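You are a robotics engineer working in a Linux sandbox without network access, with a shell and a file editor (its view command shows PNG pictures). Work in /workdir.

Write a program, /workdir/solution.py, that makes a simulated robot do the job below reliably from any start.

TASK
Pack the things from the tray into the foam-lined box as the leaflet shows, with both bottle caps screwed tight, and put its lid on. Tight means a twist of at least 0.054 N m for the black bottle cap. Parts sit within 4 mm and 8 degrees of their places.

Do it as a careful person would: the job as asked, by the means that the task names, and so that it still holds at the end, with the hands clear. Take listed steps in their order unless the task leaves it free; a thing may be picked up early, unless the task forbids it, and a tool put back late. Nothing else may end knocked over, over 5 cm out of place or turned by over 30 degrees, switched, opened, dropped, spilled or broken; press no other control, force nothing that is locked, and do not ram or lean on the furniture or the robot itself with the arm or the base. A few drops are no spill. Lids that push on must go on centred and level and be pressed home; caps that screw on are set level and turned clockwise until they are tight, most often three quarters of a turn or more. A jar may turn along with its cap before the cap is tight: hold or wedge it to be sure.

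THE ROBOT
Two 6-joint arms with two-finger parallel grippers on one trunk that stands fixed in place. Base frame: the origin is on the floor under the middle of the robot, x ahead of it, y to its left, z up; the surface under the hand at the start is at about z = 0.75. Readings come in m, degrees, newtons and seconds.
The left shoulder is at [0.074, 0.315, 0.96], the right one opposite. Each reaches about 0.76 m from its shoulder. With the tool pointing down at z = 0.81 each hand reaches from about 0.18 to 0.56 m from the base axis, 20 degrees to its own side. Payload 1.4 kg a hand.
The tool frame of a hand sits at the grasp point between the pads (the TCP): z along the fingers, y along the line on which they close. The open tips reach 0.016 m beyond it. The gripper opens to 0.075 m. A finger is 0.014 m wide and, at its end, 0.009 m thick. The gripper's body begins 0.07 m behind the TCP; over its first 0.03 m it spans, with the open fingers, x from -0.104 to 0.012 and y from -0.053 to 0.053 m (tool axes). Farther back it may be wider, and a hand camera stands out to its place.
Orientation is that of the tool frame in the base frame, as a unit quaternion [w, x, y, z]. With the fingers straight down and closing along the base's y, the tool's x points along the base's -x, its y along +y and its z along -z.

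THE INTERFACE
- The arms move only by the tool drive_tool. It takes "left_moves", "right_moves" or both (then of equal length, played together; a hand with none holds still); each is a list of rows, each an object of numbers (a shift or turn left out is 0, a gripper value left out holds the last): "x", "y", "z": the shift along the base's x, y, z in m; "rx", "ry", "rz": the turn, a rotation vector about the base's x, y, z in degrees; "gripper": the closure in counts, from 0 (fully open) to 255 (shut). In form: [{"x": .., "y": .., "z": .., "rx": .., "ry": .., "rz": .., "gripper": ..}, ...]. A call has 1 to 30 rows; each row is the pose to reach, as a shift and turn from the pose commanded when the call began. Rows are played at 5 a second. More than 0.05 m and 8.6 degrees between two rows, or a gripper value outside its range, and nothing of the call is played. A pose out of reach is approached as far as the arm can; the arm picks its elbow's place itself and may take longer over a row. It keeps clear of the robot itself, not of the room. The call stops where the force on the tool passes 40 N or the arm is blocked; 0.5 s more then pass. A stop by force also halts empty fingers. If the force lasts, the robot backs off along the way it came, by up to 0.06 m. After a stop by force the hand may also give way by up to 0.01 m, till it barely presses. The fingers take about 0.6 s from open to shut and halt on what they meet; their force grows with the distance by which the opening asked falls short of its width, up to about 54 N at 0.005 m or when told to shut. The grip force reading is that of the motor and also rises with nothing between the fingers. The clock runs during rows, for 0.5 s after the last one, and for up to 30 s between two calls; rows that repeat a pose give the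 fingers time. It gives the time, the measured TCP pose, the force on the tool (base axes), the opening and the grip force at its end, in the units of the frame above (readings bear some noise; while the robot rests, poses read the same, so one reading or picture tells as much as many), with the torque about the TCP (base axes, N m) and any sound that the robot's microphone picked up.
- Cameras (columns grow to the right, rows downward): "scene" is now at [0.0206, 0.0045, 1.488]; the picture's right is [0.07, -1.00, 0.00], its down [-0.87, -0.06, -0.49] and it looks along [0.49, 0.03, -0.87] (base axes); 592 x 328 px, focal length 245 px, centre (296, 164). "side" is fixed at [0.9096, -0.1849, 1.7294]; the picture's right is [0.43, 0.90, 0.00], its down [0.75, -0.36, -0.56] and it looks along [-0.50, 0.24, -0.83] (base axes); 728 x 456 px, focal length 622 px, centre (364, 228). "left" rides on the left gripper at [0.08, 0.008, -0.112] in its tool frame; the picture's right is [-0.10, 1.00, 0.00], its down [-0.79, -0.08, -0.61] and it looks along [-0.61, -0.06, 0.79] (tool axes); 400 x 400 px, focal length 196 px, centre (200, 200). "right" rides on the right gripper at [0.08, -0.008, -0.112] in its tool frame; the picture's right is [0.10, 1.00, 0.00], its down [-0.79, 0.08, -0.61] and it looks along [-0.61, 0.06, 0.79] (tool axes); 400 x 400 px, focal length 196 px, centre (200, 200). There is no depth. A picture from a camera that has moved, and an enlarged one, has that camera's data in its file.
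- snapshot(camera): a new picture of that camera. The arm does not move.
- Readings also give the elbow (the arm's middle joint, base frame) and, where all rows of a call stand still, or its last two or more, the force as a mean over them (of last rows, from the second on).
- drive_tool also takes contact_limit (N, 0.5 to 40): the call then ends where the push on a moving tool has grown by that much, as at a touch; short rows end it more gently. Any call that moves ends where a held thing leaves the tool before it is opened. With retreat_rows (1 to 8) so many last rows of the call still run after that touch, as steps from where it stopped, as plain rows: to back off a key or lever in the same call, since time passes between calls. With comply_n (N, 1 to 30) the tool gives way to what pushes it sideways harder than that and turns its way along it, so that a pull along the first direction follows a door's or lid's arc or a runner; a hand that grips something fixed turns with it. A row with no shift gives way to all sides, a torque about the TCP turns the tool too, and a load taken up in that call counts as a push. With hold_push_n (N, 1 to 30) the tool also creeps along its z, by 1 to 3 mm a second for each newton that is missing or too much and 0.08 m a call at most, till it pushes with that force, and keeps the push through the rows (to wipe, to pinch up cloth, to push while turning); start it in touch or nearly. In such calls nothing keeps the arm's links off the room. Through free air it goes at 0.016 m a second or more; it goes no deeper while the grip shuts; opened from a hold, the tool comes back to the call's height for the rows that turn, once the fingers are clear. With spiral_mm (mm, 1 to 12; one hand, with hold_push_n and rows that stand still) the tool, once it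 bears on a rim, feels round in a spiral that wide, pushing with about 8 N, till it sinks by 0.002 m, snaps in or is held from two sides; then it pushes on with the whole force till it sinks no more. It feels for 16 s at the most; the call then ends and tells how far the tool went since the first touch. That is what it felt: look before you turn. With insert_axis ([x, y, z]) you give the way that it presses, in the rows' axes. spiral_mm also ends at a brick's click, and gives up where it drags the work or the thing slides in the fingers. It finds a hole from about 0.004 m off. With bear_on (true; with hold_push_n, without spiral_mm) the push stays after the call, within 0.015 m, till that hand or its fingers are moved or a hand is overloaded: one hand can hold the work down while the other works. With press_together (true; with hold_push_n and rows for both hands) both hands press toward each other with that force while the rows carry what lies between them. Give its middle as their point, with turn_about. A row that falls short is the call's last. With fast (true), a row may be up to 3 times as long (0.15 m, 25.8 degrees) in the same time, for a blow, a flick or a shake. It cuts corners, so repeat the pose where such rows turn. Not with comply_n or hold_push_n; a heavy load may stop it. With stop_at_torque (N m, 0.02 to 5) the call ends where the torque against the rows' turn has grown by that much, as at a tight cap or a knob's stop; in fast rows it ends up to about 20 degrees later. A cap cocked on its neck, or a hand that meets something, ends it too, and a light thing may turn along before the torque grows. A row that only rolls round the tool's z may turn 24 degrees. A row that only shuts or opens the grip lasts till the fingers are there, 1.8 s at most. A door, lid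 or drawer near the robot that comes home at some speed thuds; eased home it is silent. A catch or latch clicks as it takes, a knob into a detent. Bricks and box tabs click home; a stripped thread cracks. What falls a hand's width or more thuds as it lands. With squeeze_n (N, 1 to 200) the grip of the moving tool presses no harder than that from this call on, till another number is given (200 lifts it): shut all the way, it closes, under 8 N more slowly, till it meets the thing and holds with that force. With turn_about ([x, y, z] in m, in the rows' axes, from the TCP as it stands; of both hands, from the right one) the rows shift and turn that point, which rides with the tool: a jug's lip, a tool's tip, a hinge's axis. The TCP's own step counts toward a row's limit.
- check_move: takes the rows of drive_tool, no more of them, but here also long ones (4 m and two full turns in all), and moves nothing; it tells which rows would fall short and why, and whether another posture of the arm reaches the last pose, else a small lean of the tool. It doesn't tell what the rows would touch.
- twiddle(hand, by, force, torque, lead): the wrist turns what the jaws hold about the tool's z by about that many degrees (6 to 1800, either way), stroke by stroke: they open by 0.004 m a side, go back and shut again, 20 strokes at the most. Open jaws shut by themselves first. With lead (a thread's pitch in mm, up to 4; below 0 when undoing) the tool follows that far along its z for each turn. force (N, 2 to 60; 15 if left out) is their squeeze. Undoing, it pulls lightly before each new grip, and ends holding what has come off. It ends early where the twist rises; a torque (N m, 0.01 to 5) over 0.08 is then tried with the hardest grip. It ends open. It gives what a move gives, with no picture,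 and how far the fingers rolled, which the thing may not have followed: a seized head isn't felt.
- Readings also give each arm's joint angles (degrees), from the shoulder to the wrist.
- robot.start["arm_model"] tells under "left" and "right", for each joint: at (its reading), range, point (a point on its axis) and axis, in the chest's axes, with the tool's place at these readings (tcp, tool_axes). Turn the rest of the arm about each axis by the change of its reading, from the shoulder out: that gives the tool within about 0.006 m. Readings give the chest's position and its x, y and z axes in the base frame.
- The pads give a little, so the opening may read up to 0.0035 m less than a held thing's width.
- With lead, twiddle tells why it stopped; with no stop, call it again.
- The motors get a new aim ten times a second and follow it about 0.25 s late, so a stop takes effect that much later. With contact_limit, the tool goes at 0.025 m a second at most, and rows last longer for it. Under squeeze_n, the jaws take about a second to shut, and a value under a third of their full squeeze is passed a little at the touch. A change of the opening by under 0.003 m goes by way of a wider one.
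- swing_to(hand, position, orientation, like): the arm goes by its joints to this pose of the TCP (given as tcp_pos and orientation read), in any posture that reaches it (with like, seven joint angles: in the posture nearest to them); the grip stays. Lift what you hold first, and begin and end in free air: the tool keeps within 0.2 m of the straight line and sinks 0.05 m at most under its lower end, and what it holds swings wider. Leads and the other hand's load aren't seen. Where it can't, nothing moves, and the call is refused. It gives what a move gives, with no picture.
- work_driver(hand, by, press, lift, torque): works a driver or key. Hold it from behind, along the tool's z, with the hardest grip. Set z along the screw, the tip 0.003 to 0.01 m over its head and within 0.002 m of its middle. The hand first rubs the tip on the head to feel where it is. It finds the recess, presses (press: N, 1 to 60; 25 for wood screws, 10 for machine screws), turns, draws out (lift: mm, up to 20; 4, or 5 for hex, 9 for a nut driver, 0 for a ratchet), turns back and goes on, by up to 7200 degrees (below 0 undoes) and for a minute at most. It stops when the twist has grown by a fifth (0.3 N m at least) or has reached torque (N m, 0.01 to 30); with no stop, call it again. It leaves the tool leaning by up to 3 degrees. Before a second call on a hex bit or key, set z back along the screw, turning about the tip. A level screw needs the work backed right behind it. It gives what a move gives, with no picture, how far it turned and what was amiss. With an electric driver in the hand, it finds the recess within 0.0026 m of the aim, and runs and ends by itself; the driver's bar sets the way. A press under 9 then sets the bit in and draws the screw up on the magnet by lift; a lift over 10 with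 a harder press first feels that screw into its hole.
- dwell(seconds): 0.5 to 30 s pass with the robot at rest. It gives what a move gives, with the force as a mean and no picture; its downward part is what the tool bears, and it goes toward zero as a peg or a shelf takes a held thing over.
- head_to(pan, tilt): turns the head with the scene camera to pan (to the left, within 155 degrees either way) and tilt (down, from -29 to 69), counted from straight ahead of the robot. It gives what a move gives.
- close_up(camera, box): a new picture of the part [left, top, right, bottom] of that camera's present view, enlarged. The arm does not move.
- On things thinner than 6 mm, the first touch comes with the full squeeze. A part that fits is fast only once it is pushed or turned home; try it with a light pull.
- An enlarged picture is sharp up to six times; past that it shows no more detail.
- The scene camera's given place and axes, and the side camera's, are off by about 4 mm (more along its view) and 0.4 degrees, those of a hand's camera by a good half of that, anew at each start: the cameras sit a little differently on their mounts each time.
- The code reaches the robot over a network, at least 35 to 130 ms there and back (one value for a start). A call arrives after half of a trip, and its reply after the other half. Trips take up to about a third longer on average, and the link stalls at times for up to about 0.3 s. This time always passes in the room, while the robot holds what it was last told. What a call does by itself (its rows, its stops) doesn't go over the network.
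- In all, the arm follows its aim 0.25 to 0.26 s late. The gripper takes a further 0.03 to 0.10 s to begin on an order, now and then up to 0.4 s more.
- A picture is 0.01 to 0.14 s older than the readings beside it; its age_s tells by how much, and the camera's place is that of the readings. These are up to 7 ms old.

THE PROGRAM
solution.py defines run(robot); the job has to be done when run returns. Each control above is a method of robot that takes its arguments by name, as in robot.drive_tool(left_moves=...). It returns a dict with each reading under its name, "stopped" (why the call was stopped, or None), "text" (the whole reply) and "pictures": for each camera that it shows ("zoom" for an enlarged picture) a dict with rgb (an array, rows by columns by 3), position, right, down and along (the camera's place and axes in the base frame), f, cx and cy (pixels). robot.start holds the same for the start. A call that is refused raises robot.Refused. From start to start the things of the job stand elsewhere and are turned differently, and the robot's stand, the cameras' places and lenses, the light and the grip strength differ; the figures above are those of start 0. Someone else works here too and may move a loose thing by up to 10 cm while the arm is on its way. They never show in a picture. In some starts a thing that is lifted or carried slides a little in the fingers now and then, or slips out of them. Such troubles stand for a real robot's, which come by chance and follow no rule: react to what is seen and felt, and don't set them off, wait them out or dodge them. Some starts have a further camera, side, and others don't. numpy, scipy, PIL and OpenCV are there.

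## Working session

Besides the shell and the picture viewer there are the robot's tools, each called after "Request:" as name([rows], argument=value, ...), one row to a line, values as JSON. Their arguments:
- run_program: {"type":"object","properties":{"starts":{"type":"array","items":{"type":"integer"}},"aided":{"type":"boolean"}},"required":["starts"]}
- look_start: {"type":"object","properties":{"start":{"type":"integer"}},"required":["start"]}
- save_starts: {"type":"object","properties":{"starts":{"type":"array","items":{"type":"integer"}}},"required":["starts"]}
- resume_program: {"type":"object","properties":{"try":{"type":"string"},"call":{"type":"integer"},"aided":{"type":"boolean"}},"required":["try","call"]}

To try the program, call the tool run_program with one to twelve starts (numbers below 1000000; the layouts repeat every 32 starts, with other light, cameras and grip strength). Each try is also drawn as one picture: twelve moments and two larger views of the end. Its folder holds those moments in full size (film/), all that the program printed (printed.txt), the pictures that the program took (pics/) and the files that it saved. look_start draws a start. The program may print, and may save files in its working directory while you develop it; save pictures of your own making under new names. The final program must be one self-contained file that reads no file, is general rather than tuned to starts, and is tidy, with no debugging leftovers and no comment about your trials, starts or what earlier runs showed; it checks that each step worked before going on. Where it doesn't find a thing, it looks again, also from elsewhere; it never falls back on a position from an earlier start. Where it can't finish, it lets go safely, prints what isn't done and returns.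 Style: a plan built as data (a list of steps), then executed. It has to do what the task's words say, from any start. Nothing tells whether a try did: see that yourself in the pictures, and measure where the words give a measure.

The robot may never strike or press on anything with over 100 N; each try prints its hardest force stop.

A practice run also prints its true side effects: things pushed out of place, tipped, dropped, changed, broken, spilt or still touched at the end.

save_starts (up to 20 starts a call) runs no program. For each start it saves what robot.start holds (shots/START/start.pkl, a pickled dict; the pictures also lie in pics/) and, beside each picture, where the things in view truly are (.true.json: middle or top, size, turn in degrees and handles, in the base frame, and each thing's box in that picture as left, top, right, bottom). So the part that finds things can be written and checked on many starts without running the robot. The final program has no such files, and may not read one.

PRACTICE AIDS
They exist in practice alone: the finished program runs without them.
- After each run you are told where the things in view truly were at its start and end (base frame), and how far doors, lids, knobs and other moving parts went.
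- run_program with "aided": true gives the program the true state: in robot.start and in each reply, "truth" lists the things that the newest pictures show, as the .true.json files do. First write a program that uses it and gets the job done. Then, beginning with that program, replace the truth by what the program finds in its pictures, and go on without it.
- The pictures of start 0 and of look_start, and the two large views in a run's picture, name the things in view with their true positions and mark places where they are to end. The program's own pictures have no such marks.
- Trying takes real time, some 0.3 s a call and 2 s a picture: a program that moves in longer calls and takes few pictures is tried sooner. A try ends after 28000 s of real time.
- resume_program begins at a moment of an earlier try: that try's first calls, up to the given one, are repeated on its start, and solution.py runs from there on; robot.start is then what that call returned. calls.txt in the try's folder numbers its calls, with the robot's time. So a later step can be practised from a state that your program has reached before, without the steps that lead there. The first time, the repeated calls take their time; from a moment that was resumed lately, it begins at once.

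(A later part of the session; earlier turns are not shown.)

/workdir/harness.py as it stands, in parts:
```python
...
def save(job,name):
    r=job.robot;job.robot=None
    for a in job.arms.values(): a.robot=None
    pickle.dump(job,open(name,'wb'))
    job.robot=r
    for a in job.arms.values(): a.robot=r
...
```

Request:
run_program(starts=[232,233,234,235,236,237,238,239,240,241,242,243])

```text
start 232: the program ran to its end; ended at 1337 s after 817 calls; force stops 0; side effects: none; picture: runs/042_start232/film.png
truly, at the start (base frame, m): foam-lined travel box middle [0.384, 0.053, 0.795], turned -88.0 degrees; brown bath oil bottle middle [0.556, 0.44, 0.785], turned -175.0 degrees; teal mouthwash bottle middle [0.315, 0.415, 0.785], turned -62.0 degrees; blue travel battery middle [0.571, 0.565, 0.783], turned 8.0 degrees; blue travel battery middle [0.573, 0.295, 0.787], turned -90.0 degrees; pink soap carton middle [0.475, 0.404, 0.782], turned 176.0 degrees; black travel adaptor middle [0.509, 0.46, 0.785], turned -90.0 degrees; white mat heater middle [0.656, 0.321, 0.786], turned -88.0 degrees; orange cube charger middle [0.526, 0.334, 0.782], turned -168.0 degrees; white cable reel middle [0.669, 0.226, 0.78], turned -10.0 degrees; red cable reel middle [0.442, 0.482, 0.784], turned -160.0 degrees; white shower gel tube middle [0.381, 0.265, 0.792], turned -90.0 degrees; green hand cream tube middle [0.381, 0.465, 0.792], turned -90.0 degrees; yellow plaster carton middle [0.305, 0.349, 0.779], turned -43.0 degrees; purple cotton bud carton middle [0.322, 0.243, 0.79], turned 122.0 degrees; beige thread carton middle [0.403, 0.37, 0.777], turned 20.0 degrees
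truly, at the end (base frame, m): foam-lined travel box middle [0.384, 0.053, 0.795], turned -88.0 degrees; brown bath oil bottle middle [0.328, 0.069, 0.791], turned 92.0 degrees; teal mouthwash bottle middle [0.33, 0.034, 0.791], turned -86.0 degrees; blue travel battery middle [0.443, 0.132, 0.793], turned -88.0 degrees; blue travel battery middle [0.448, -0.022, 0.793], turned -88.0 degrees; pink soap carton middle [0.444, 0.055, 0.788], turned 92.0 degrees; black travel adaptor middle [0.386, 0.151, 0.791], turned 92.0 degrees; white mat heater middle [0.388, 0.085, 0.796], turned 92.0 degrees; orange cube charger middle [0.389, 0.038, 0.788], turned 92.0 degrees; red cable reel middle [0.393, -0.054, 0.79], turned 92.0 degrees; white shower gel tube middle [0.327, 0.11, 0.798], turned -87.0 degrees; green hand cream tube middle [0.332, -0.005, 0.798], turned 92.0 degrees; yellow plaster carton middle [0.326, 0.156, 0.785], turned -88.0 degrees; purple cotton bud carton middle [0.332, -0.039, 0.796], turned 92.0 degrees; beige thread carton middle [0.333, -0.068, 0.783], turned 92.0 degrees; travel box lid middle [0.385, 0.053, 0.838], turned -88.0 degrees
The box is packed and closed.

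start 233: the program ran to its end; ended at 1552 s after 869 calls; force stops 0; side effects: none; picture: runs/042_start233/film.png
truly, at the start (base frame, m): foam-lined travel box middle [0.365, -0.093, 0.795], turned -89.0 degrees; brown bath oil bottle middle [0.424, 0.323, 0.785], turned -6.0 degrees; teal mouthwash bottle middle [0.34, 0.228, 0.785], turned 85.0 degrees; blue travel battery middle [0.573, 0.285, 0.787], turned -90.0 degrees; blue travel battery middle [0.573, 0.145, 0.787], turned -90.0 degrees; pink soap carton middle [0.445, 0.245, 0.782], turned -90.0 degrees; black travel adaptor middle [0.507, 0.291, 0.785], turned -60.0 degrees; white mat heater middle [0.658, 0.112, 0.786], turned -163.0 degrees; orange cube charger middle [0.297, 0.092, 0.782], turned 116.0 degrees; white cable reel middle [0.509, 0.12, 0.784], turned -90.0 degrees; red cable reel middle [0.528, 0.208, 0.784], turned 113.0 degrees; white shower gel tube middle [0.381, 0.115, 0.792], turned -90.0 degrees; green hand cream tube middle [0.476, 0.183, 0.792], turned 133.0 degrees; yellow plaster carton middle [0.332, 0.153, 0.779], turned 51.0 degrees; purple cotton bud carton middle [0.469, 0.127, 0.79], turned 32.0 degrees; beige thread carton middle [0.298, 0.345, 0.777], turned 152.0 degrees
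truly, at the end (base frame, m): foam-lined travel box middle [0.366, -0.093, 0.795], turned -89.0 degrees; brown bath oil bottle middle [0.311, -0.076, 0.791], turned -88.0 degrees; teal mouthwash bottle middle [0.312, -0.112, 0.791], turned 93.0 degrees; blue travel battery middle [0.427, -0.015, 0.793], turned 91.0 degrees; blue travel battery middle [0.428, -0.168, 0.793], turned -89.0 degrees; pink soap carton middle [0.426, -0.092, 0.788], turned -89.0 degrees; white shower gel tube middle [0.31, -0.036, 0.798], turned -89.0 degrees; yellow plaster carton middle [0.309, 0.011, 0.785], turned -89.0 degrees; purple cotton bud carton middle [0.312, -0.183, 0.796], turned -90.0 degrees; beige thread carton middle [0.312, -0.213, 0.783], turned 90.0 degrees; travel box lid middle [0.367, -0.092, 0.838], turned -89.0 degrees; black bottle cap middle [0.312, -0.112, 0.822], turned 176.0 degrees; black bottle cap middle [0.311, -0.076, 0.822], turned 48.0 degrees; grey serving tray middle [0.445, 0.215, 0.756], turned -90.0 degrees
The box is packed and closed.

start 234: the program ran to its end; ended at 1656 s after 992 calls; force stops 0; side effects: none; picture: runs/042_start234/film.png
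truly, at the start (base frame, m): foam-lined travel box middle [0.373, -0.149, 0.795], turned -89.0 degrees; brown bath oil bottle middle [0.365, 0.137, 0.785], turned -30.0 degrees; teal mouthwash bottle middle [0.317, 0.198, 0.785], turned -90.0 degrees; blue travel battery middle [0.573, 0.235, 0.787], turned -90.0 degrees; blue travel battery middle [0.578, 0.073, 0.787], turned 94.0 degrees; pink soap carton middle [0.465, 0.167, 0.782], turned -67.0 degrees; black travel adaptor middle [0.487, 0.382, 0.781], turned -130.0 degrees; white mat heater middle [0.509, 0.165, 0.79], turned -90.0 degrees; orange cube charger middle [0.508, 0.058, 0.782], turned 16.0 degrees; white cable reel middle [0.66, 0.082, 0.78], turned 30.0 degrees; red cable reel middle [0.445, 0.265, 0.784], turned -90.0 degrees; white shower gel tube middle [0.386, 0.033, 0.792], turned -56.0 degrees; green hand cream tube middle [0.381, 0.265, 0.792], turned -90.0 degrees; yellow plaster carton middle [0.306, 0.148, 0.779], turned 139.0 degrees; purple cotton bud carton middle [0.445, 0.065, 0.79], turned -90.0 degrees; beige thread carton middle [0.381, 0.198, 0.777], turned -90.0 degrees
truly, at the end (base frame, m): foam-lined travel box middle [0.373, -0.149, 0.795], turned -89.0 degrees; brown bath oil bottle middle [0.318, -0.132, 0.791], turned -87.0 degrees; teal mouthwash bottle middle [0.319, -0.169, 0.791], turned 91.0 degrees; blue travel battery middle [0.433, -0.071, 0.793], turned -89.0 degrees; blue travel battery middle [0.435, -0.224, 0.793], turned 91.0 degrees; black travel adaptor middle [0.377, -0.05, 0.791], turned 91.0 degrees; white mat heater middle [0.378, -0.116, 0.796], turned -89.0 degrees; orange cube charger middle [0.378, -0.164, 0.788], turned -89.0 degrees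; white cable reel middle [0.378, -0.208, 0.79], turned 91.0 degrees; red cable reel middle [0.38, -0.257, 0.79], turned -89.0 degrees; white shower gel tube middle [0.317, -0.092, 0.798], turned -90.0 degrees; green hand cream tube middle [0.318, -0.205, 0.798], turned 91.0 degrees; yellow plaster carton middle [0.316, -0.044, 0.785], turned 91.0 degrees; purple cotton bud carton middle [0.318, -0.24, 0.796], turned 91.0 degrees; beige thread carton middle [0.32, -0.27, 0.783], turned -90.0 degrees; travel box lid middle [0.374, -0.149, 0.838], turned -89.0 degrees
The box is packed and closed.

start 235: the program ran to its end; ended at 1939 s after 1180 calls; force stops 0; side effects: none; picture: runs/042_start235/film.png
truly, at the start (base frame, m): foam-lined travel box middle [0.439, -0.205, 0.795], turned 93.0 degrees; brown bath oil bottle middle [0.352, 0.149, 0.785], turned -3.0 degrees; teal mouthwash bottle middle [0.415, 0.159, 0.785], turned 173.0 degrees; blue travel battery middle [0.623, 0.235, 0.787], turned -90.0 degrees; blue travel battery middle [0.623, 0.095, 0.787], turned -90.0 degrees; pink soap carton middle [0.495, 0.195, 0.782], turned -90.0 degrees; black travel adaptor middle [0.551, 0.205, 0.785], turned 51.0 degrees; white mat heater middle [0.711, 0.131, 0.786], turned 94.0 degrees; orange cube charger middle [0.495, 0.13, 0.782], turned -90.0 degrees; white cable reel middle [0.559, 0.07, 0.784], turned -90.0 degrees; red cable reel middle [0.527, 0.275, 0.784], turned -85.0 degrees; white shower gel tube middle [0.512, 0.078, 0.792], turned 24.0 degrees; green hand cream tube middle [0.431, 0.265, 0.792], turned -90.0 degrees; yellow plaster carton middle [0.353, 0.089, 0.779], turned -116.0 degrees; purple cotton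 bud carton middle [0.547, 0.144, 0.79], turned -110.0 degrees; beige thread carton middle [0.431, 0.198, 0.777], turned -90.0 degrees
truly, at the end (base frame, m): foam-lined travel box middle [0.439, -0.205, 0.795], turned 93.0 degrees; brown bath oil bottle middle [0.494, -0.221, 0.791], turned 93.0 degrees; teal mouthwash bottle middle [0.493, -0.184, 0.791], turned 93.0 degrees; blue travel battery middle [0.38, -0.285, 0.793], turned 93.0 degrees; blue travel battery middle [0.373, -0.131, 0.793], turned -87.0 degrees; pink soap carton middle [0.377, -0.209, 0.788], turned -87.0 degrees; black travel adaptor middle [0.438, -0.304, 0.791], turned 93.0 degrees; white mat heater middle [0.436, -0.239, 0.796], turned 93.0 degrees; orange cube charger middle [0.432, -0.191, 0.788], turned -87.0 degrees; white cable reel middle [0.431, -0.147, 0.79], turned 93.0 degrees; red cable reel middle [0.429, -0.099, 0.79], turned -87.0 degrees; white shower gel tube middle [0.496, -0.261, 0.798], turned 93.0 degrees; green hand cream tube middle [0.491, -0.146, 0.798], turned -88.0 degrees; yellow plaster carton middle [0.498, -0.309, 0.785], turned -87.0 degrees; purple cotton bud carton middle [0.49, -0.114, 0.796], turned 93.0 degrees; beige thread carton middle [0.488, -0.083, 0.783], turned -87.0 degrees
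Trouble in "screw on the teal bottle's cap": the cap is not where it was
The box is packed and closed.

start 236: the program ran to its end; ended at 1319 s after 799 calls; force stops 0; side effects: none; picture: runs/042_start236/film.png
truly, at the start (base frame, m): foam-lined travel box middle [0.318, -0.098, 0.795], turned -92.0 degrees; brown bath oil bottle middle [0.306, 0.089, 0.785], turned -85.0 degrees; teal mouthwash bottle middle [0.287, 0.242, 0.785], turned -33.0 degrees; blue travel battery middle [0.523, 0.285, 0.787], turned -90.0 degrees; blue travel battery middle [0.523, 0.145, 0.787], turned -90.0 degrees; pink soap carton middle [0.336, 0.248, 0.782], turned -102.0 degrees; black travel adaptor middle [0.479, 0.289, 0.785], turned -85.0 degrees; white mat heater middle [0.613, 0.166, 0.786], turned -32.0 degrees; orange cube charger middle [0.415, 0.263, 0.782], turned 178.0 degrees; white cable reel middle [0.453, 0.1, 0.784], turned 107.0 degrees; red cable reel middle [0.383, 0.307, 0.784], turned -27.0 degrees; white shower gel tube middle [0.245, 0.099, 0.792], turned -38.0 degrees; green hand cream tube middle [0.446, 0.212, 0.792], turned -57.0 degrees; yellow plaster carton middle [0.27, 0.156, 0.779], turned 149.0 degrees; purple cotton bud carton middle [0.404, 0.079, 0.79], turned -92.0 degrees; beige thread carton middle [0.431, 0.166, 0.777], turned -3.0 degrees
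truly, at the end (base frame, m): foam-lined travel box middle [0.318, -0.098, 0.795], turned -92.0 degrees; brown bath oil bottle middle [0.264, -0.079, 0.791], turned -93.0 degrees; teal mouthwash bottle middle [0.263, -0.115, 0.791], turned 88.0 degrees; blue travel battery middle [0.375, -0.178, 0.793], turned -92.0 degrees; blue travel battery middle [0.382, -0.024, 0.793], turned 88.0 degrees; pink soap carton middle [0.379, -0.1, 0.788], turned -92.0 degrees; black travel adaptor middle [0.327, 0.0, 0.791], turned 88.0 degrees; white mat heater middle [0.325, -0.065, 0.796], turned -93.0 degrees; orange cube charger middle [0.323, -0.115, 0.788], turned 88.0 degrees; white cable reel middle [0.32, -0.156, 0.79], turned 88.0 degrees; red cable reel middle [0.319, -0.206, 0.79], turned -92.0 degrees; white shower gel tube middle [0.264, -0.038, 0.798], turned 85.0 degrees; green hand cream tube middle [0.261, -0.152, 0.798], turned -90.0 degrees; yellow plaster carton middle [0.267, 0.01, 0.785], turned 88.0 degrees; purple cotton bud carton middle [0.258, -0.187, 0.796], turned -92.0 degrees; beige thread carton middle [0.258, -0.216, 0.783], turned 88.0 degrees
The box is packed and closed.

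start 237: the program ran to its end; ended at 1443 s after 831 calls; force stops 0; side effects: none; picture: runs/042_start237/film.png
truly, at the start (base frame, m): foam-lined travel box middle [0.389, -0.054, 0.795], turned -95.0 degrees; brown bath oil bottle middle [0.375, 0.249, 0.785], turned 157.0 degrees; teal mouthwash bottle middle [0.32, 0.302, 0.785], turned -92.0 degrees; blue travel battery middle [0.577, 0.328, 0.787], turned -92.0 degrees; blue travel battery middle [0.663, 0.155, 0.783], turned -88.0 degrees; pink soap carton middle [0.418, 0.297, 0.782], turned -92.0 degrees; black travel adaptor middle [0.514, 0.356, 0.785], turned -92.0 degrees; white mat heater middle [0.51, 0.261, 0.79], turned -92.0 degrees; orange cube charger middle [0.528, 0.155, 0.782], turned -108.0 degrees; white cable reel middle [0.664, 0.266, 0.78], turned 57.0 degrees; red cable reel middle [0.333, 0.253, 0.784], turned -93.0 degrees; white shower gel tube middle [0.555, 0.203, 0.792], turned -139.0 degrees; green hand cream tube middle [0.369, 0.367, 0.792], turned 156.0 degrees; yellow plaster carton middle [0.403, 0.163, 0.779], turned -12.0 degrees; purple cotton bud carton middle [0.455, 0.186, 0.79], turned -43.0 degrees; beige thread carton middle [0.333, 0.151, 0.777], turned 87.0 degrees
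truly, at the end (base frame, m): foam-lined travel box middle [0.389, -0.054, 0.795], turned -95.0 degrees; brown bath oil bottle middle [0.336, -0.032, 0.791], turned 86.0 degrees; teal mouthwash bottle middle [0.333, -0.068, 0.791], turned 84.0 degrees; blue travel battery middle [0.457, 0.018, 0.793], turned 85.0 degrees; blue travel battery middle [0.444, -0.136, 0.793], turned -95.0 degrees; pink soap carton middle [0.45, -0.059, 0.788], turned -95.0 degrees; black travel adaptor middle [0.402, 0.044, 0.791], turned 85.0 degrees; white mat heater middle [0.398, -0.021, 0.796], turned 85.0 degrees; orange cube charger middle [0.393, -0.069, 0.788], turned 86.0 degrees; white cable reel middle [0.389, -0.112, 0.79], turned -96.0 degrees; red cable reel middle [0.385, -0.161, 0.79], turned -95.0 degrees; white shower gel tube middle [0.339, 0.008, 0.798], turned 86.0 degrees; green hand cream tube middle [0.33, -0.105, 0.798], turned 87.0 degrees; yellow plaster carton middle [0.343, 0.056, 0.785], turned 85.0 degrees; purple cotton bud carton middle [0.328, -0.138, 0.796], turned -95.0 degrees; beige thread carton middle [0.324, -0.169, 0.783], turned -95.0 degrees
The box is packed and closed.

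start 238: the program ran to its end; ended at 1244 s after 767 calls; force stops 0; side effects: none; picture: runs/042_start238/film.png
truly, at the start (base frame, m): foam-lined travel box middle [0.314, -0.059, 0.795], turned -93.0 degrees; brown bath oil bottle middle [0.536, 0.223, 0.785], turned -95.0 degrees; teal mouthwash bottle middle [0.267, 0.298, 0.785], turned -90.0 degrees; blue travel battery middle [0.454, 0.432, 0.783], turned 177.0 degrees; blue travel battery middle [0.616, 0.154, 0.783], turned -101.0 degrees; pink soap carton middle [0.532, 0.336, 0.782], turned -38.0 degrees; black travel adaptor middle [0.459, 0.36, 0.785], turned -90.0 degrees; white mat heater middle [0.509, 0.285, 0.79], turned -8.0 degrees; orange cube charger middle [0.402, 0.249, 0.782], turned -106.0 degrees; white cable reel middle [0.459, 0.17, 0.784], turned -90.0 degrees; red cable reel middle [0.309, 0.154, 0.784], turned 31.0 degrees; white shower gel tube middle [0.364, 0.131, 0.792], turned -56.0 degrees; green hand cream tube middle [0.411, 0.36, 0.792], turned 23.0 degrees; yellow plaster carton middle [0.284, 0.398, 0.779], turned -4.0 degrees; purple cotton bud carton middle [0.409, 0.145, 0.79], turned -6.0 degrees; beige thread carton middle [0.532, 0.159, 0.777], turned 92.0 degrees
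truly, at the end (base frame, m): foam-lined travel box middle [0.314, -0.059, 0.795], turned -93.0 degrees; brown bath oil bottle middle [0.261, -0.038, 0.791], turned -91.0 degrees; teal mouthwash bottle middle [0.259, -0.076, 0.791], turned -93.0 degrees; blue travel battery middle [0.379, 0.014, 0.793], turned 87.0 degrees; pink soap carton middle [0.374, -0.061, 0.788], turned -93.0 degrees; black travel adaptor middle [0.324, 0.039, 0.791], turned 88.0 degrees; white mat heater middle [0.321, -0.026, 0.796], turned -93.0 degrees; orange cube charger middle [0.318, -0.076, 0.788], turned 87.0 degrees; white cable reel middle [0.317, -0.118, 0.79], turned -93.0 degrees; red cable reel middle [0.313, -0.166, 0.79], turned -93.0 degrees; white shower gel tube middle [0.261, 0.001, 0.798], turned -93.0 degrees; green hand cream tube middle [0.256, -0.113, 0.798], turned -93.0 degrees; yellow plaster carton middle [0.263, 0.048, 0.785], turned -93.0 degrees; purple cotton bud carton middle [0.254, -0.146, 0.796], turned -93.0 degrees; beige thread carton middle [0.252, -0.176, 0.783], turned -93.0 degrees; travel box lid middle [0.313, -0.059, 0.838], turned -93.0 degrees
The box is packed and closed.

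start 239: the program ran to its end; ended at 1529 s after 878 calls; force stops 0; side effects: none; picture: runs/042_start239/film.png
truly, at the start (base frame, m): foam-lined travel box middle [0.362, -0.046, 0.795], turned -94.0 degrees; brown bath oil bottle middle [0.401, 0.304, 0.785], turned -77.0 degrees; teal mouthwash bottle middle [0.553, 0.15, 0.785], turned 97.0 degrees; blue travel battery middle [0.573, 0.335, 0.787], turned -90.0 degrees; blue travel battery middle [0.659, 0.211, 0.783], turned 105.0 degrees; pink soap carton middle [0.445, 0.295, 0.782], turned -90.0 degrees; black travel adaptor middle [0.509, 0.36, 0.785], turned -90.0 degrees; white mat heater middle [0.509, 0.265, 0.79], turned -90.0 degrees; orange cube charger middle [0.424, 0.237, 0.782], turned 23.0 degrees; white cable reel middle [0.509, 0.17, 0.784], turned -90.0 degrees; red cable reel middle [0.463, 0.145, 0.784], turned 63.0 degrees; white shower gel tube middle [0.594, 0.201, 0.792], turned 77.0 degrees; green hand cream tube middle [0.381, 0.365, 0.792], turned -90.0 degrees; yellow plaster carton middle [0.334, 0.211, 0.779], turned -59.0 degrees; purple cotton bud carton middle [0.356, 0.317, 0.79], turned 22.0 degrees; beige thread carton middle [0.354, 0.267, 0.777], turned -91.0 degrees
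truly, at the end (base frame, m): foam-lined travel box middle [0.362, -0.046, 0.795], turned -94.0 degrees; brown bath oil bottle middle [0.309, -0.024, 0.791], turned 90.0 degrees; teal mouthwash bottle middle [0.307, -0.061, 0.791], turned 89.0 degrees; blue travel battery middle [0.428, 0.027, 0.793], turned -94.0 degrees; blue travel battery middle [0.419, -0.128, 0.793], turned 86.0 degrees; pink soap carton middle [0.423, -0.05, 0.788], turned -94.0 degrees; black travel adaptor middle [0.373, 0.052, 0.791], turned -94.0 degrees; white mat heater middle [0.37, -0.013, 0.796], turned -93.0 degrees; orange cube charger middle [0.366, -0.061, 0.788], turned -94.0 degrees; green hand cream tube middle [0.304, -0.099, 0.798], turned 86.0 degrees; yellow plaster carton middle [0.314, 0.063, 0.785], turned -94.0 degrees; purple cotton bud carton middle [0.302, -0.131, 0.796], turned -94.0 degrees; beige thread carton middle [0.3, -0.162, 0.783], turned -94.0 degrees; travel box lid middle [0.362, -0.045, 0.838], turned -94.0 degrees; red switch of the socket block middle [0.38, 0.605, 0.778], turned to -12.0 degrees (shut -12.0, open 12.0); grey serving tray middle [0.445, 0.265, 0.756], turned -90.0 degrees
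truly, parts that move: red switch of the socket block turns from -12 (shut) to 12 (open) degrees: -12 at the start, -12 to -12 on the way, -12 at the end
The box is packed and closed.

start 240: the program ran to its end; ended at 1442 s after 860 calls; force stops 0; side effects: none; picture: runs/042_start240/film.png
truly, at the start (base frame, m): foam-lined travel box middle [0.416, 0.057, 0.795], turned -90.0 degrees; brown bath oil bottle middle [0.45, 0.31, 0.785], turned -16.0 degrees; teal mouthwash bottle middle [0.571, 0.439, 0.785], turned 6.0 degrees; blue travel battery middle [0.623, 0.435, 0.787], turned -90.0 degrees; blue travel battery middle [0.623, 0.295, 0.787], turned -90.0 degrees; pink soap carton middle [0.493, 0.49, 0.782], turned 72.0 degrees; black travel adaptor middle [0.563, 0.563, 0.781], turned -26.0 degrees; white mat heater middle [0.563, 0.331, 0.79], turned 64.0 degrees; orange cube charger middle [0.423, 0.261, 0.782], turned -118.0 degrees; white cable reel middle [0.75, 0.284, 0.78], turned 34.0 degrees; red cable reel middle [0.544, 0.384, 0.784], turned -8.0 degrees; white shower gel tube middle [0.548, 0.238, 0.792], turned 50.0 degrees; green hand cream tube middle [0.447, 0.414, 0.792], turned -132.0 degrees; yellow plaster carton middle [0.367, 0.332, 0.779], turned -90.0 degrees; purple cotton bud carton middle [0.511, 0.432, 0.79], turned -113.0 degrees; beige thread carton middle [0.354, 0.234, 0.777], turned -32.0 degrees
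truly, at the end (base frame, m): foam-lined travel box middle [0.416, 0.057, 0.795], turned -90.0 degrees; purple cotton bud carton middle [0.362, -0.032, 0.796], turned 90.0 degrees; travel box lid middle [0.416, 0.057, 0.838], turned -90.0 degrees; red switch of the socket block middle [0.43, 0.705, 0.778], turned to -12.0 degrees (shut -12.0, open 12.0); grey serving tray middle [0.495, 0.365, 0.756], turned -90.0 degrees
truly, parts that move: red switch of the socket block turns from -12 (shut) to 12 (open) degrees: -12 at the start, -12 to -12 on the way, -12 at the end
Trouble in "check the box and put the lid on": the lid is not where it was
The box is packed and closed.

start 241: the program ran to its end; ended at 1323 s after 742 calls; force stops 0; side effects: none; picture: runs/042_start241/film.png
truly, at the start (base frame, m): foam-lined travel box middle [0.351, -0.06, 0.795], turned -89.0 degrees; brown bath oil bottle middle [0.377, 0.274, 0.785], turned 164.0 degrees; teal mouthwash bottle middle [0.444, 0.368, 0.785], turned 69.0 degrees; blue travel battery middle [0.523, 0.335, 0.787], turned -90.0 degrees; blue travel battery middle [0.523, 0.195, 0.787], turned -90.0 degrees; pink soap carton middle [0.316, 0.348, 0.782], turned 95.0 degrees; black travel adaptor middle [0.51, 0.481, 0.781], turned -1.0 degrees; white mat heater middle [0.615, 0.265, 0.786], turned -170.0 degrees; orange cube charger middle [0.395, 0.23, 0.782], turned -90.0 degrees; white cable reel middle [0.595, 0.147, 0.78], turned -174.0 degrees; red cable reel middle [0.31, 0.282, 0.784], turned 107.0 degrees; white shower gel tube middle [0.472, 0.275, 0.792], turned 176.0 degrees; green hand cream tube middle [0.357, 0.355, 0.792], turned 107.0 degrees; yellow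 plaster carton middle [0.465, 0.171, 0.779], turned -147.0 degrees; purple cotton bud carton middle [0.286, 0.171, 0.79], turned -4.0 degrees; beige thread carton middle [0.275, 0.355, 0.777], turned 95.0 degrees
truly, at the end (base frame, m): foam-lined travel box middle [0.351, -0.06, 0.795], turned -89.0 degrees; brown bath oil bottle middle [0.296, -0.044, 0.791], turned 91.0 degrees; teal mouthwash bottle middle [0.297, -0.08, 0.791], turned 93.0 degrees; blue travel battery middle [0.411, 0.017, 0.793], turned 91.0 degrees; blue travel battery middle [0.414, -0.136, 0.793], turned -89.0 degrees; pink soap carton middle [0.412, -0.059, 0.788], turned 91.0 degrees; black travel adaptor middle [0.353, 0.038, 0.791], turned -88.0 degrees; white mat heater middle [0.355, -0.028, 0.796], turned 91.0 degrees; orange cube charger middle [0.357, -0.075, 0.788], turned -89.0 degrees; white cable reel middle [0.358, -0.118, 0.79], turned 90.0 degrees; red cable reel middle [0.359, -0.167, 0.79], turned 91.0 degrees; white shower gel tube middle [0.294, -0.003, 0.798], turned 92.0 degrees; green hand cream tube middle [0.297, -0.117, 0.798], turned 91.0 degrees; yellow plaster carton middle [0.293, 0.044, 0.785], turned 92.0 degrees; purple cotton bud carton middle [0.298, -0.151, 0.796], turned -89.0 degrees; beige thread carton middle [0.298, -0.18, 0.783], turned 91.0 degrees
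The box is packed and closed.

start 242: the program ran to its end; ended at 1472 s after 855 calls; force stops 0; side effects: none; picture: runs/042_start242/film.png
truly, at the start (base frame, m): foam-lined travel box middle [0.386, -0.059, 0.795], turned -94.0 degrees; brown bath oil bottle middle [0.377, 0.312, 0.785], turned -96.0 degrees; teal mouthwash bottle middle [0.317, 0.298, 0.785], turned -90.0 degrees; blue travel battery middle [0.558, 0.472, 0.783], turned 10.0 degrees; blue travel battery middle [0.573, 0.195, 0.787], turned -90.0 degrees; pink soap carton middle [0.358, 0.204, 0.782], turned -133.0 degrees; black travel adaptor middle [0.509, 0.36, 0.785], turned -90.0 degrees; white mat heater middle [0.509, 0.265, 0.79], turned -90.0 degrees; orange cube charger middle [0.428, 0.189, 0.782], turned 65.0 degrees; white cable reel middle [0.652, 0.161, 0.78], turned 124.0 degrees; red cable reel middle [0.57, 0.374, 0.784], turned -131.0 degrees; white shower gel tube middle [0.366, 0.145, 0.792], turned 154.0 degrees; green hand cream tube middle [0.392, 0.393, 0.792], turned 49.0 degrees; yellow plaster carton middle [0.317, 0.232, 0.779], turned -90.0 degrees; purple cotton bud carton middle [0.514, 0.187, 0.79], turned -164.0 degrees; beige thread carton middle [0.369, 0.271, 0.777], turned 161.0 degrees
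truly, at the end (base frame, m): foam-lined travel box middle [0.387, -0.059, 0.795], turned -94.0 degrees; brown bath oil bottle middle [0.333, -0.036, 0.791], turned 86.0 degrees; teal mouthwash bottle middle [0.331, -0.074, 0.791], turned 87.0 degrees; blue travel battery middle [0.452, 0.015, 0.793], turned -94.0 degrees; green hand cream tube middle [0.327, -0.111, 0.798], turned -95.0 degrees; yellow plaster carton middle [0.338, 0.05, 0.785], turned 86.0 degrees; purple cotton bud carton middle [0.327, -0.145, 0.796], turned 86.0 degrees; beige thread carton middle [0.323, -0.174, 0.783], turned -94.0 degrees; travel box lid middle [0.387, -0.058, 0.838], turned -94.0 degrees; red switch of the socket block middle [0.38, 0.605, 0.778], turned to -12.0 degrees (shut -12.0, open 12.0); grey serving tray middle [0.445, 0.265, 0.756], turned -90.0 degrees
truly, parts that move: red switch of the socket block turns from -12 (shut) to 12 (open) degrees: -12 at the start, -12 to -12 on the way, -12 at the end
The box is packed and closed.

start 243: the program ran to its end; ended at 1644 s after 942 calls; force stops 0; side effects: none; picture: runs/042_start243/film.png
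truly, at the start (base frame, m): foam-lined travel box middle [0.417, -0.065, 0.795], turned -81.0 degrees; brown bath oil bottle middle [0.443, 0.144, 0.785], turned 58.0 degrees; teal mouthwash bottle middle [0.385, 0.325, 0.785], turned 43.0 degrees; blue travel battery middle [0.695, 0.329, 0.783], turned -85.0 degrees; blue travel battery middle [0.569, 0.153, 0.787], turned 152.0 degrees; pink soap carton middle [0.479, 0.303, 0.782], turned 47.0 degrees; black travel adaptor middle [0.606, 0.469, 0.781], turned -16.0 degrees; white mat heater middle [0.553, 0.278, 0.79], turned 102.0 degrees; orange cube charger middle [0.495, 0.23, 0.782], turned -90.0 degrees; white cable reel middle [0.712, 0.241, 0.78], turned 106.0 degrees; red cable reel middle [0.437, 0.238, 0.784], turned 19.0 degrees; white shower gel tube middle [0.561, 0.218, 0.792], turned 87.0 degrees; green hand cream tube middle [0.431, 0.365, 0.792], turned -90.0 degrees; yellow plaster carton middle [0.372, 0.388, 0.779], turned -119.0 degrees; purple cotton bud carton middle [0.49, 0.132, 0.79], turned 85.0 degrees; beige thread carton middle [0.431, 0.298, 0.777], turned -90.0 degrees
truly, at the end (base frame, m): foam-lined travel box middle [0.417, -0.065, 0.795], turned -81.0 degrees; brown bath oil bottle middle [0.361, -0.057, 0.791], turned 99.0 degrees; teal mouthwash bottle middle [0.366, -0.092, 0.791], turned 100.0 degrees; blue travel battery middle [0.489, -0.132, 0.793], turned -81.0 degrees; blue travel battery middle [0.466, 0.019, 0.793], turned 99.0 degrees; pink soap carton middle [0.476, -0.055, 0.788], turned 99.0 degrees; black travel adaptor middle [0.407, 0.033, 0.791], turned -81.0 degrees; white mat heater middle [0.417, -0.032, 0.796], turned -81.0 degrees; orange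 cube charger middle [0.425, -0.08, 0.788], turned -81.0 degrees; white cable reel middle [0.431, -0.123, 0.79], turned 99.0 degrees; red cable reel middle [0.439, -0.171, 0.79], turned -81.0 degrees; white shower gel tube middle [0.354, -0.015, 0.798], turned 100.0 degrees; green hand cream tube middle [0.37, -0.129, 0.798], turned 100.0 degrees; yellow plaster carton middle [0.347, 0.031, 0.785], turned 99.0 degrees; purple cotton bud carton middle [0.376, -0.162, 0.796], turned 99.0 degrees; beige thread carton middle [0.382, -0.192, 0.783], turned 99.0 degrees
Trouble in "pack the plugs": the left arm was stopped: stopped in row 8 (left hand): the held thing left the tool; the commanded pose is now the measured one
The box is packed and closed.
```

```bash
cd /workdir; ls runs/042_start240 runs/042_start240/film; ls runs/042_start240/pics | tail -30; tail -12 runs/042_start240/calls.txt | cut -c1-250; cat runs/042_start240/printed.txt
```

```text
runs/042_start240:
calls.txt
film
film.png
pics
printed.txt
solution.py

runs/042_start240/film:
00_0s.png
01_43s.png
02_93s.png
03_135s.png
04_223s.png
05_328s.png
06_508s.png
07_706s.png
08_874s.png
09_1023s.png
10_1264s.png
11_1442s.png
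871_right.json
871_right.png
873_right.json
873_right.png
876_right.json
876_right.png
878_right.json
878_right.png
880_right.json
880_right.png
883_right.json
883_right.png
885_right.json
885_right.png
887_zoom.json
887_zoom.png
888_right.json
888_right.png
891_zoom.json
891_zoom.png
894_zoom.json
894_zoom.png
898_zoom.json
898_zoom.png
901_zoom.json
901_zoom.png
904_zoom.json
904_zoom.png
915_zoom.json
915_zoom.png
849 1423.1 s drive_tool
850 1424.7 s drive_tool
851 1425.9 s drive_tool
852 1427.5 s drive_tool
853 1430.0 s drive_tool
854 1431.0 s drive_tool
855 1431.9 s drive_tool
856 1433.3 s drive_tool
857 1434.9 s drive_tool
858 1435.7 s drive_tool
859 1435.8 s close_up
860 1442.0 s drive_tool
Trouble in "check the box and put the lid on": the lid is not where it was
The box is packed and closed.
```

View /workdir/runs/042_start240/film.png

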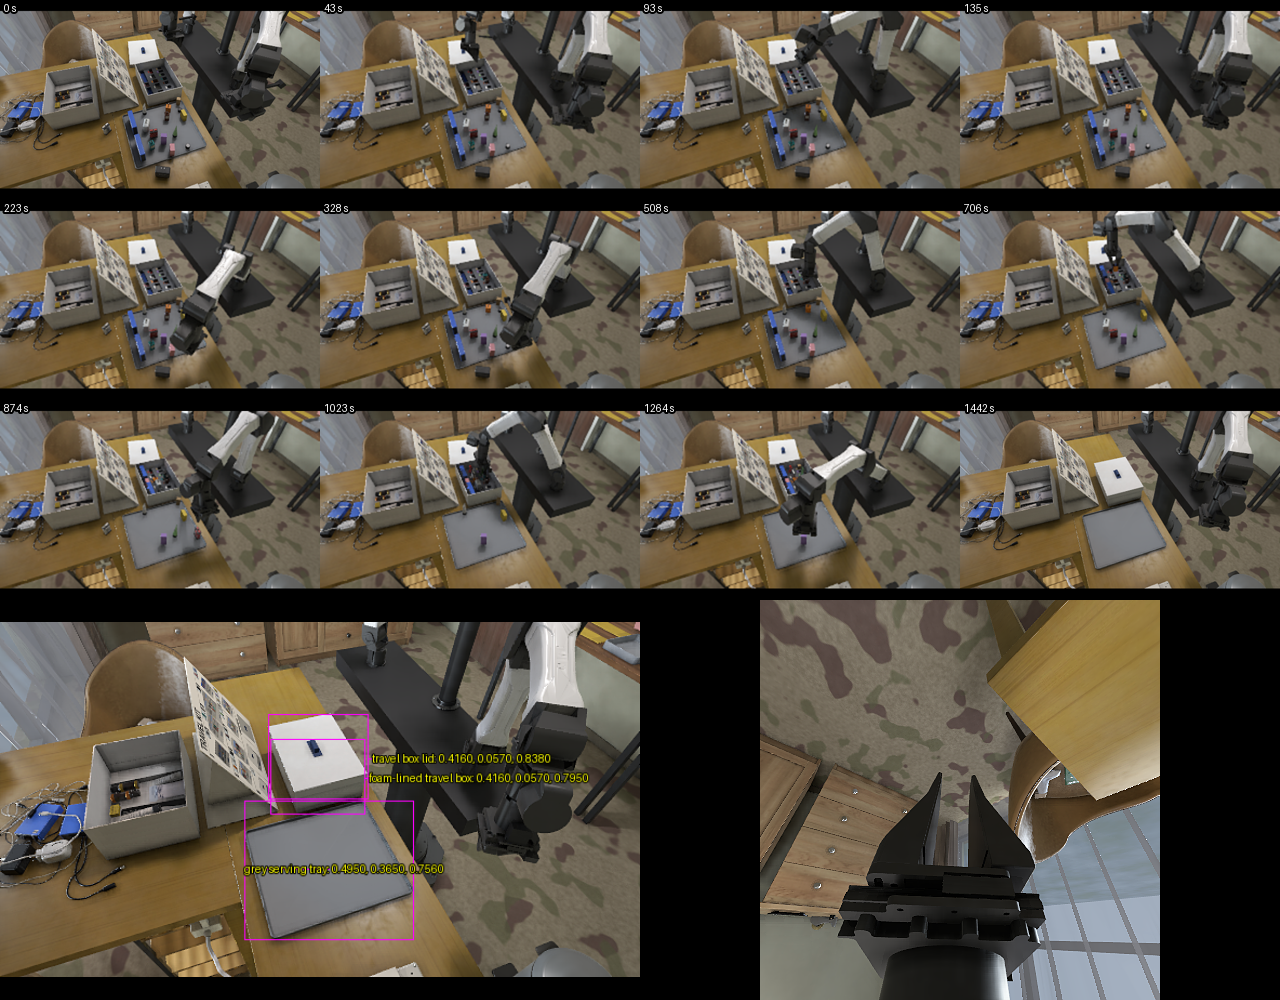

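```bash
cd /workdir; cat > chk.py <<'E'
import sys,glob,os,json,re,numpy as np,cv2
from PIL import Image
run=sys.argv[1];dirs=sorted(glob.glob(f'runs/{run}_start*'))
ends=[];opens=[]
for d in dirs:
    film=np.array(Image.open(d+'/film.png').convert('RGB'))
    e=cv2.resize(film[620:980,:640],(533,300),interpolation=cv2.INTER_AREA)
    cv2.putText(e,d[-3:],(5,25),0,.8,(255,255,0),2);ends.append(e)
    fs=sorted((f for f in glob.glob(d+'/pics/*.png')),key=lambda f:int(os.path.basename(f).split('_')[0]))
    names=''.join('R' if f.endswith('_right.png') else 'L' if f.endswith('_left.png') else 'z' for f in fs)
    print(d,names[-45:])
while len(ends)%3: ends.append(0*ends[0])
Image.fromarray(np.vstack([np.hstack(ends[i:i+3]) for i in range(0,len(ends),3)])).save('v/ends.png')
E
python chk.py 042; cat runs/042_start240/pics/871_right.json
```

```text
runs/042_start232 LzzzzLzzRzzzzzzzLzzzzzzzzzLzzzzzzRRRRzRzzzzzz
runs/042_start233 zLzzzzLzzRzzzzzzzzLzzzzzzzLzzzzzzRRRRzRzzzzzz
runs/042_start234 LzzzzzLzzRzzzzzzzzLzzzzzzzRzzzzzzRRRRzRzzzzzz
runs/042_start235 zRzzzzzzzRzzzzzzzLzzzzLzzRzzzzzzzRRRRzRzzzzzz
runs/042_start236 zzzLzzRzzzzzzzLzzzzzzzzzRzzzzzzzzRRRRzRzzzzzz
runs/042_start237 zzRzzzzzzzLzzzzLzzLzzzzzzzLzzzzzzRRRRzRzzzzzz
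runs/042_start238 zzLzzzzLzzRzzzzzzzLzzzzzzzLzzzzzzRRRRzRzzzzzz
runs/042_start239 zzRzzzzzzzLzzzzzzzzzzzzzzzLzzzzzzRRRRzRzzzzzz
runs/042_start240 zzzzzLzzzzzzzLzzzzzzRRRRzRzRRRRRRRRRRzRzzzzzz
runs/042_start241 RzzzzRzzRzzzzzzzzzLzzzzzzzLzzzzzzRRRRzRzzzzzz
runs/042_start242 RRRzzzzzzzzzzzzzLzzzzzzzLzzzzzzRRRRRRzRzzzzzz
runs/042_start243 zRzzzzzzzzzzzzzzzzLzzzzzzzLzzzzzzRRRRzRzzzzzz
{"position": [0.2402, -0.317, 1.0467], "right": [-0.0287, 0.9996, -0.0047], "down": [0.8162, 0.0262, 0.5772], "along": [0.5771, 0.0127, -0.8166], "f": 195.7, "cx": 200.0, "cy": 200.0, "age_s": 0.023}
```

View /workdir/v/ends.png

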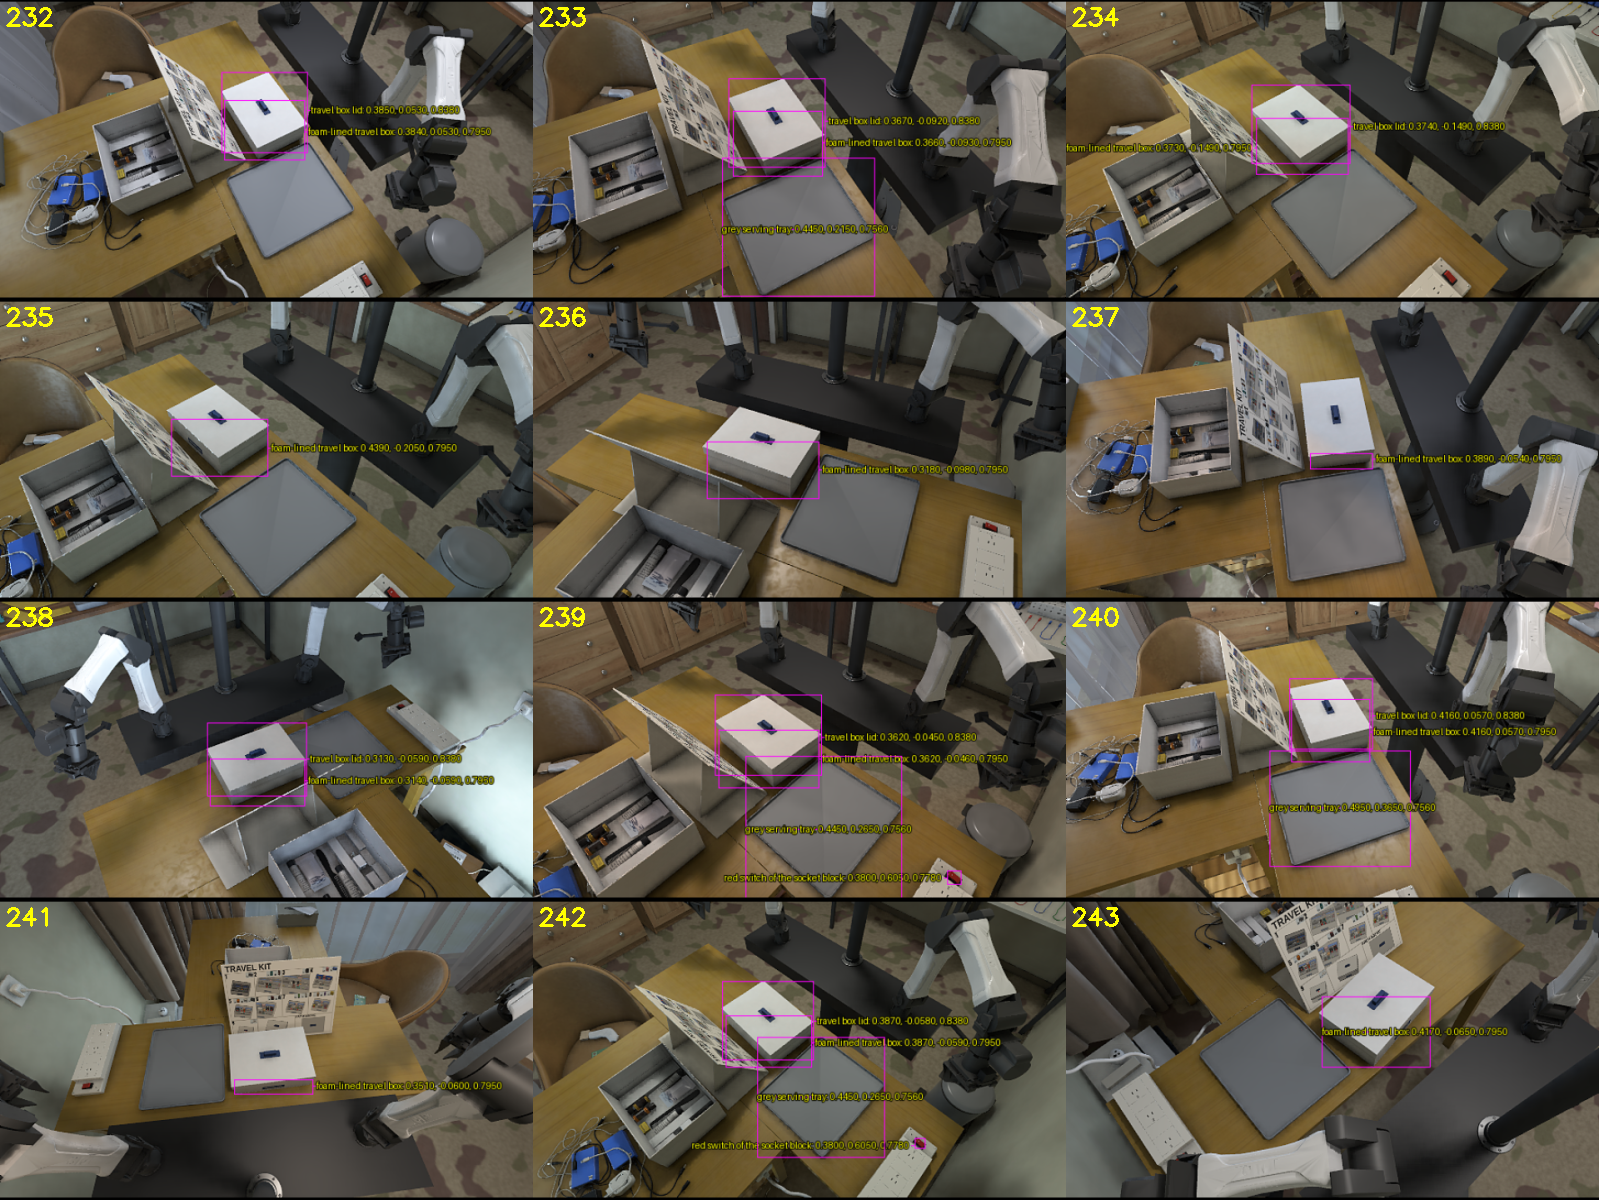

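```bash
cd /workdir; cat > chk2.py <<'E'
import sys,glob,os,json,re,numpy as np,cv2
from PIL import Image
run=sys.argv[1];want=sys.argv[2:]
dirs=[d for d in sorted(glob.glob(f'runs/{run}_start*')) if not want or d.split('start')[1] in want]
rows=[]
for d in dirs:
    fs=sorted((f for f in glob.glob(d+'/pics/*.png')),key=lambda f:int(os.path.basename(f).split('_')[0]))
    names=''.join('R' if f.endswith('_right.png') else 'L' if f.endswith('_left.png') else 'z' for f in fs)
    m=list(re.finditer('RRRRzR',names))[-1]
    row=[]
    for f in fs[m.start():m.start()+4][:2]:
        im=cv2.resize(np.array(Image.open(f).convert('RGB')),(800,800),interpolation=cv2.INTER_CUBIC)[:600]
        cv2.putText(im,d[-3:],(5,25),0,.8,(255,255,0),2);row.append(im)
    rows.append(np.hstack(row))
Image.fromarray(np.vstack(rows)).save('v/opens.png')
E
python chk2.py 042 240 242 233
```

```text
(no output)
```

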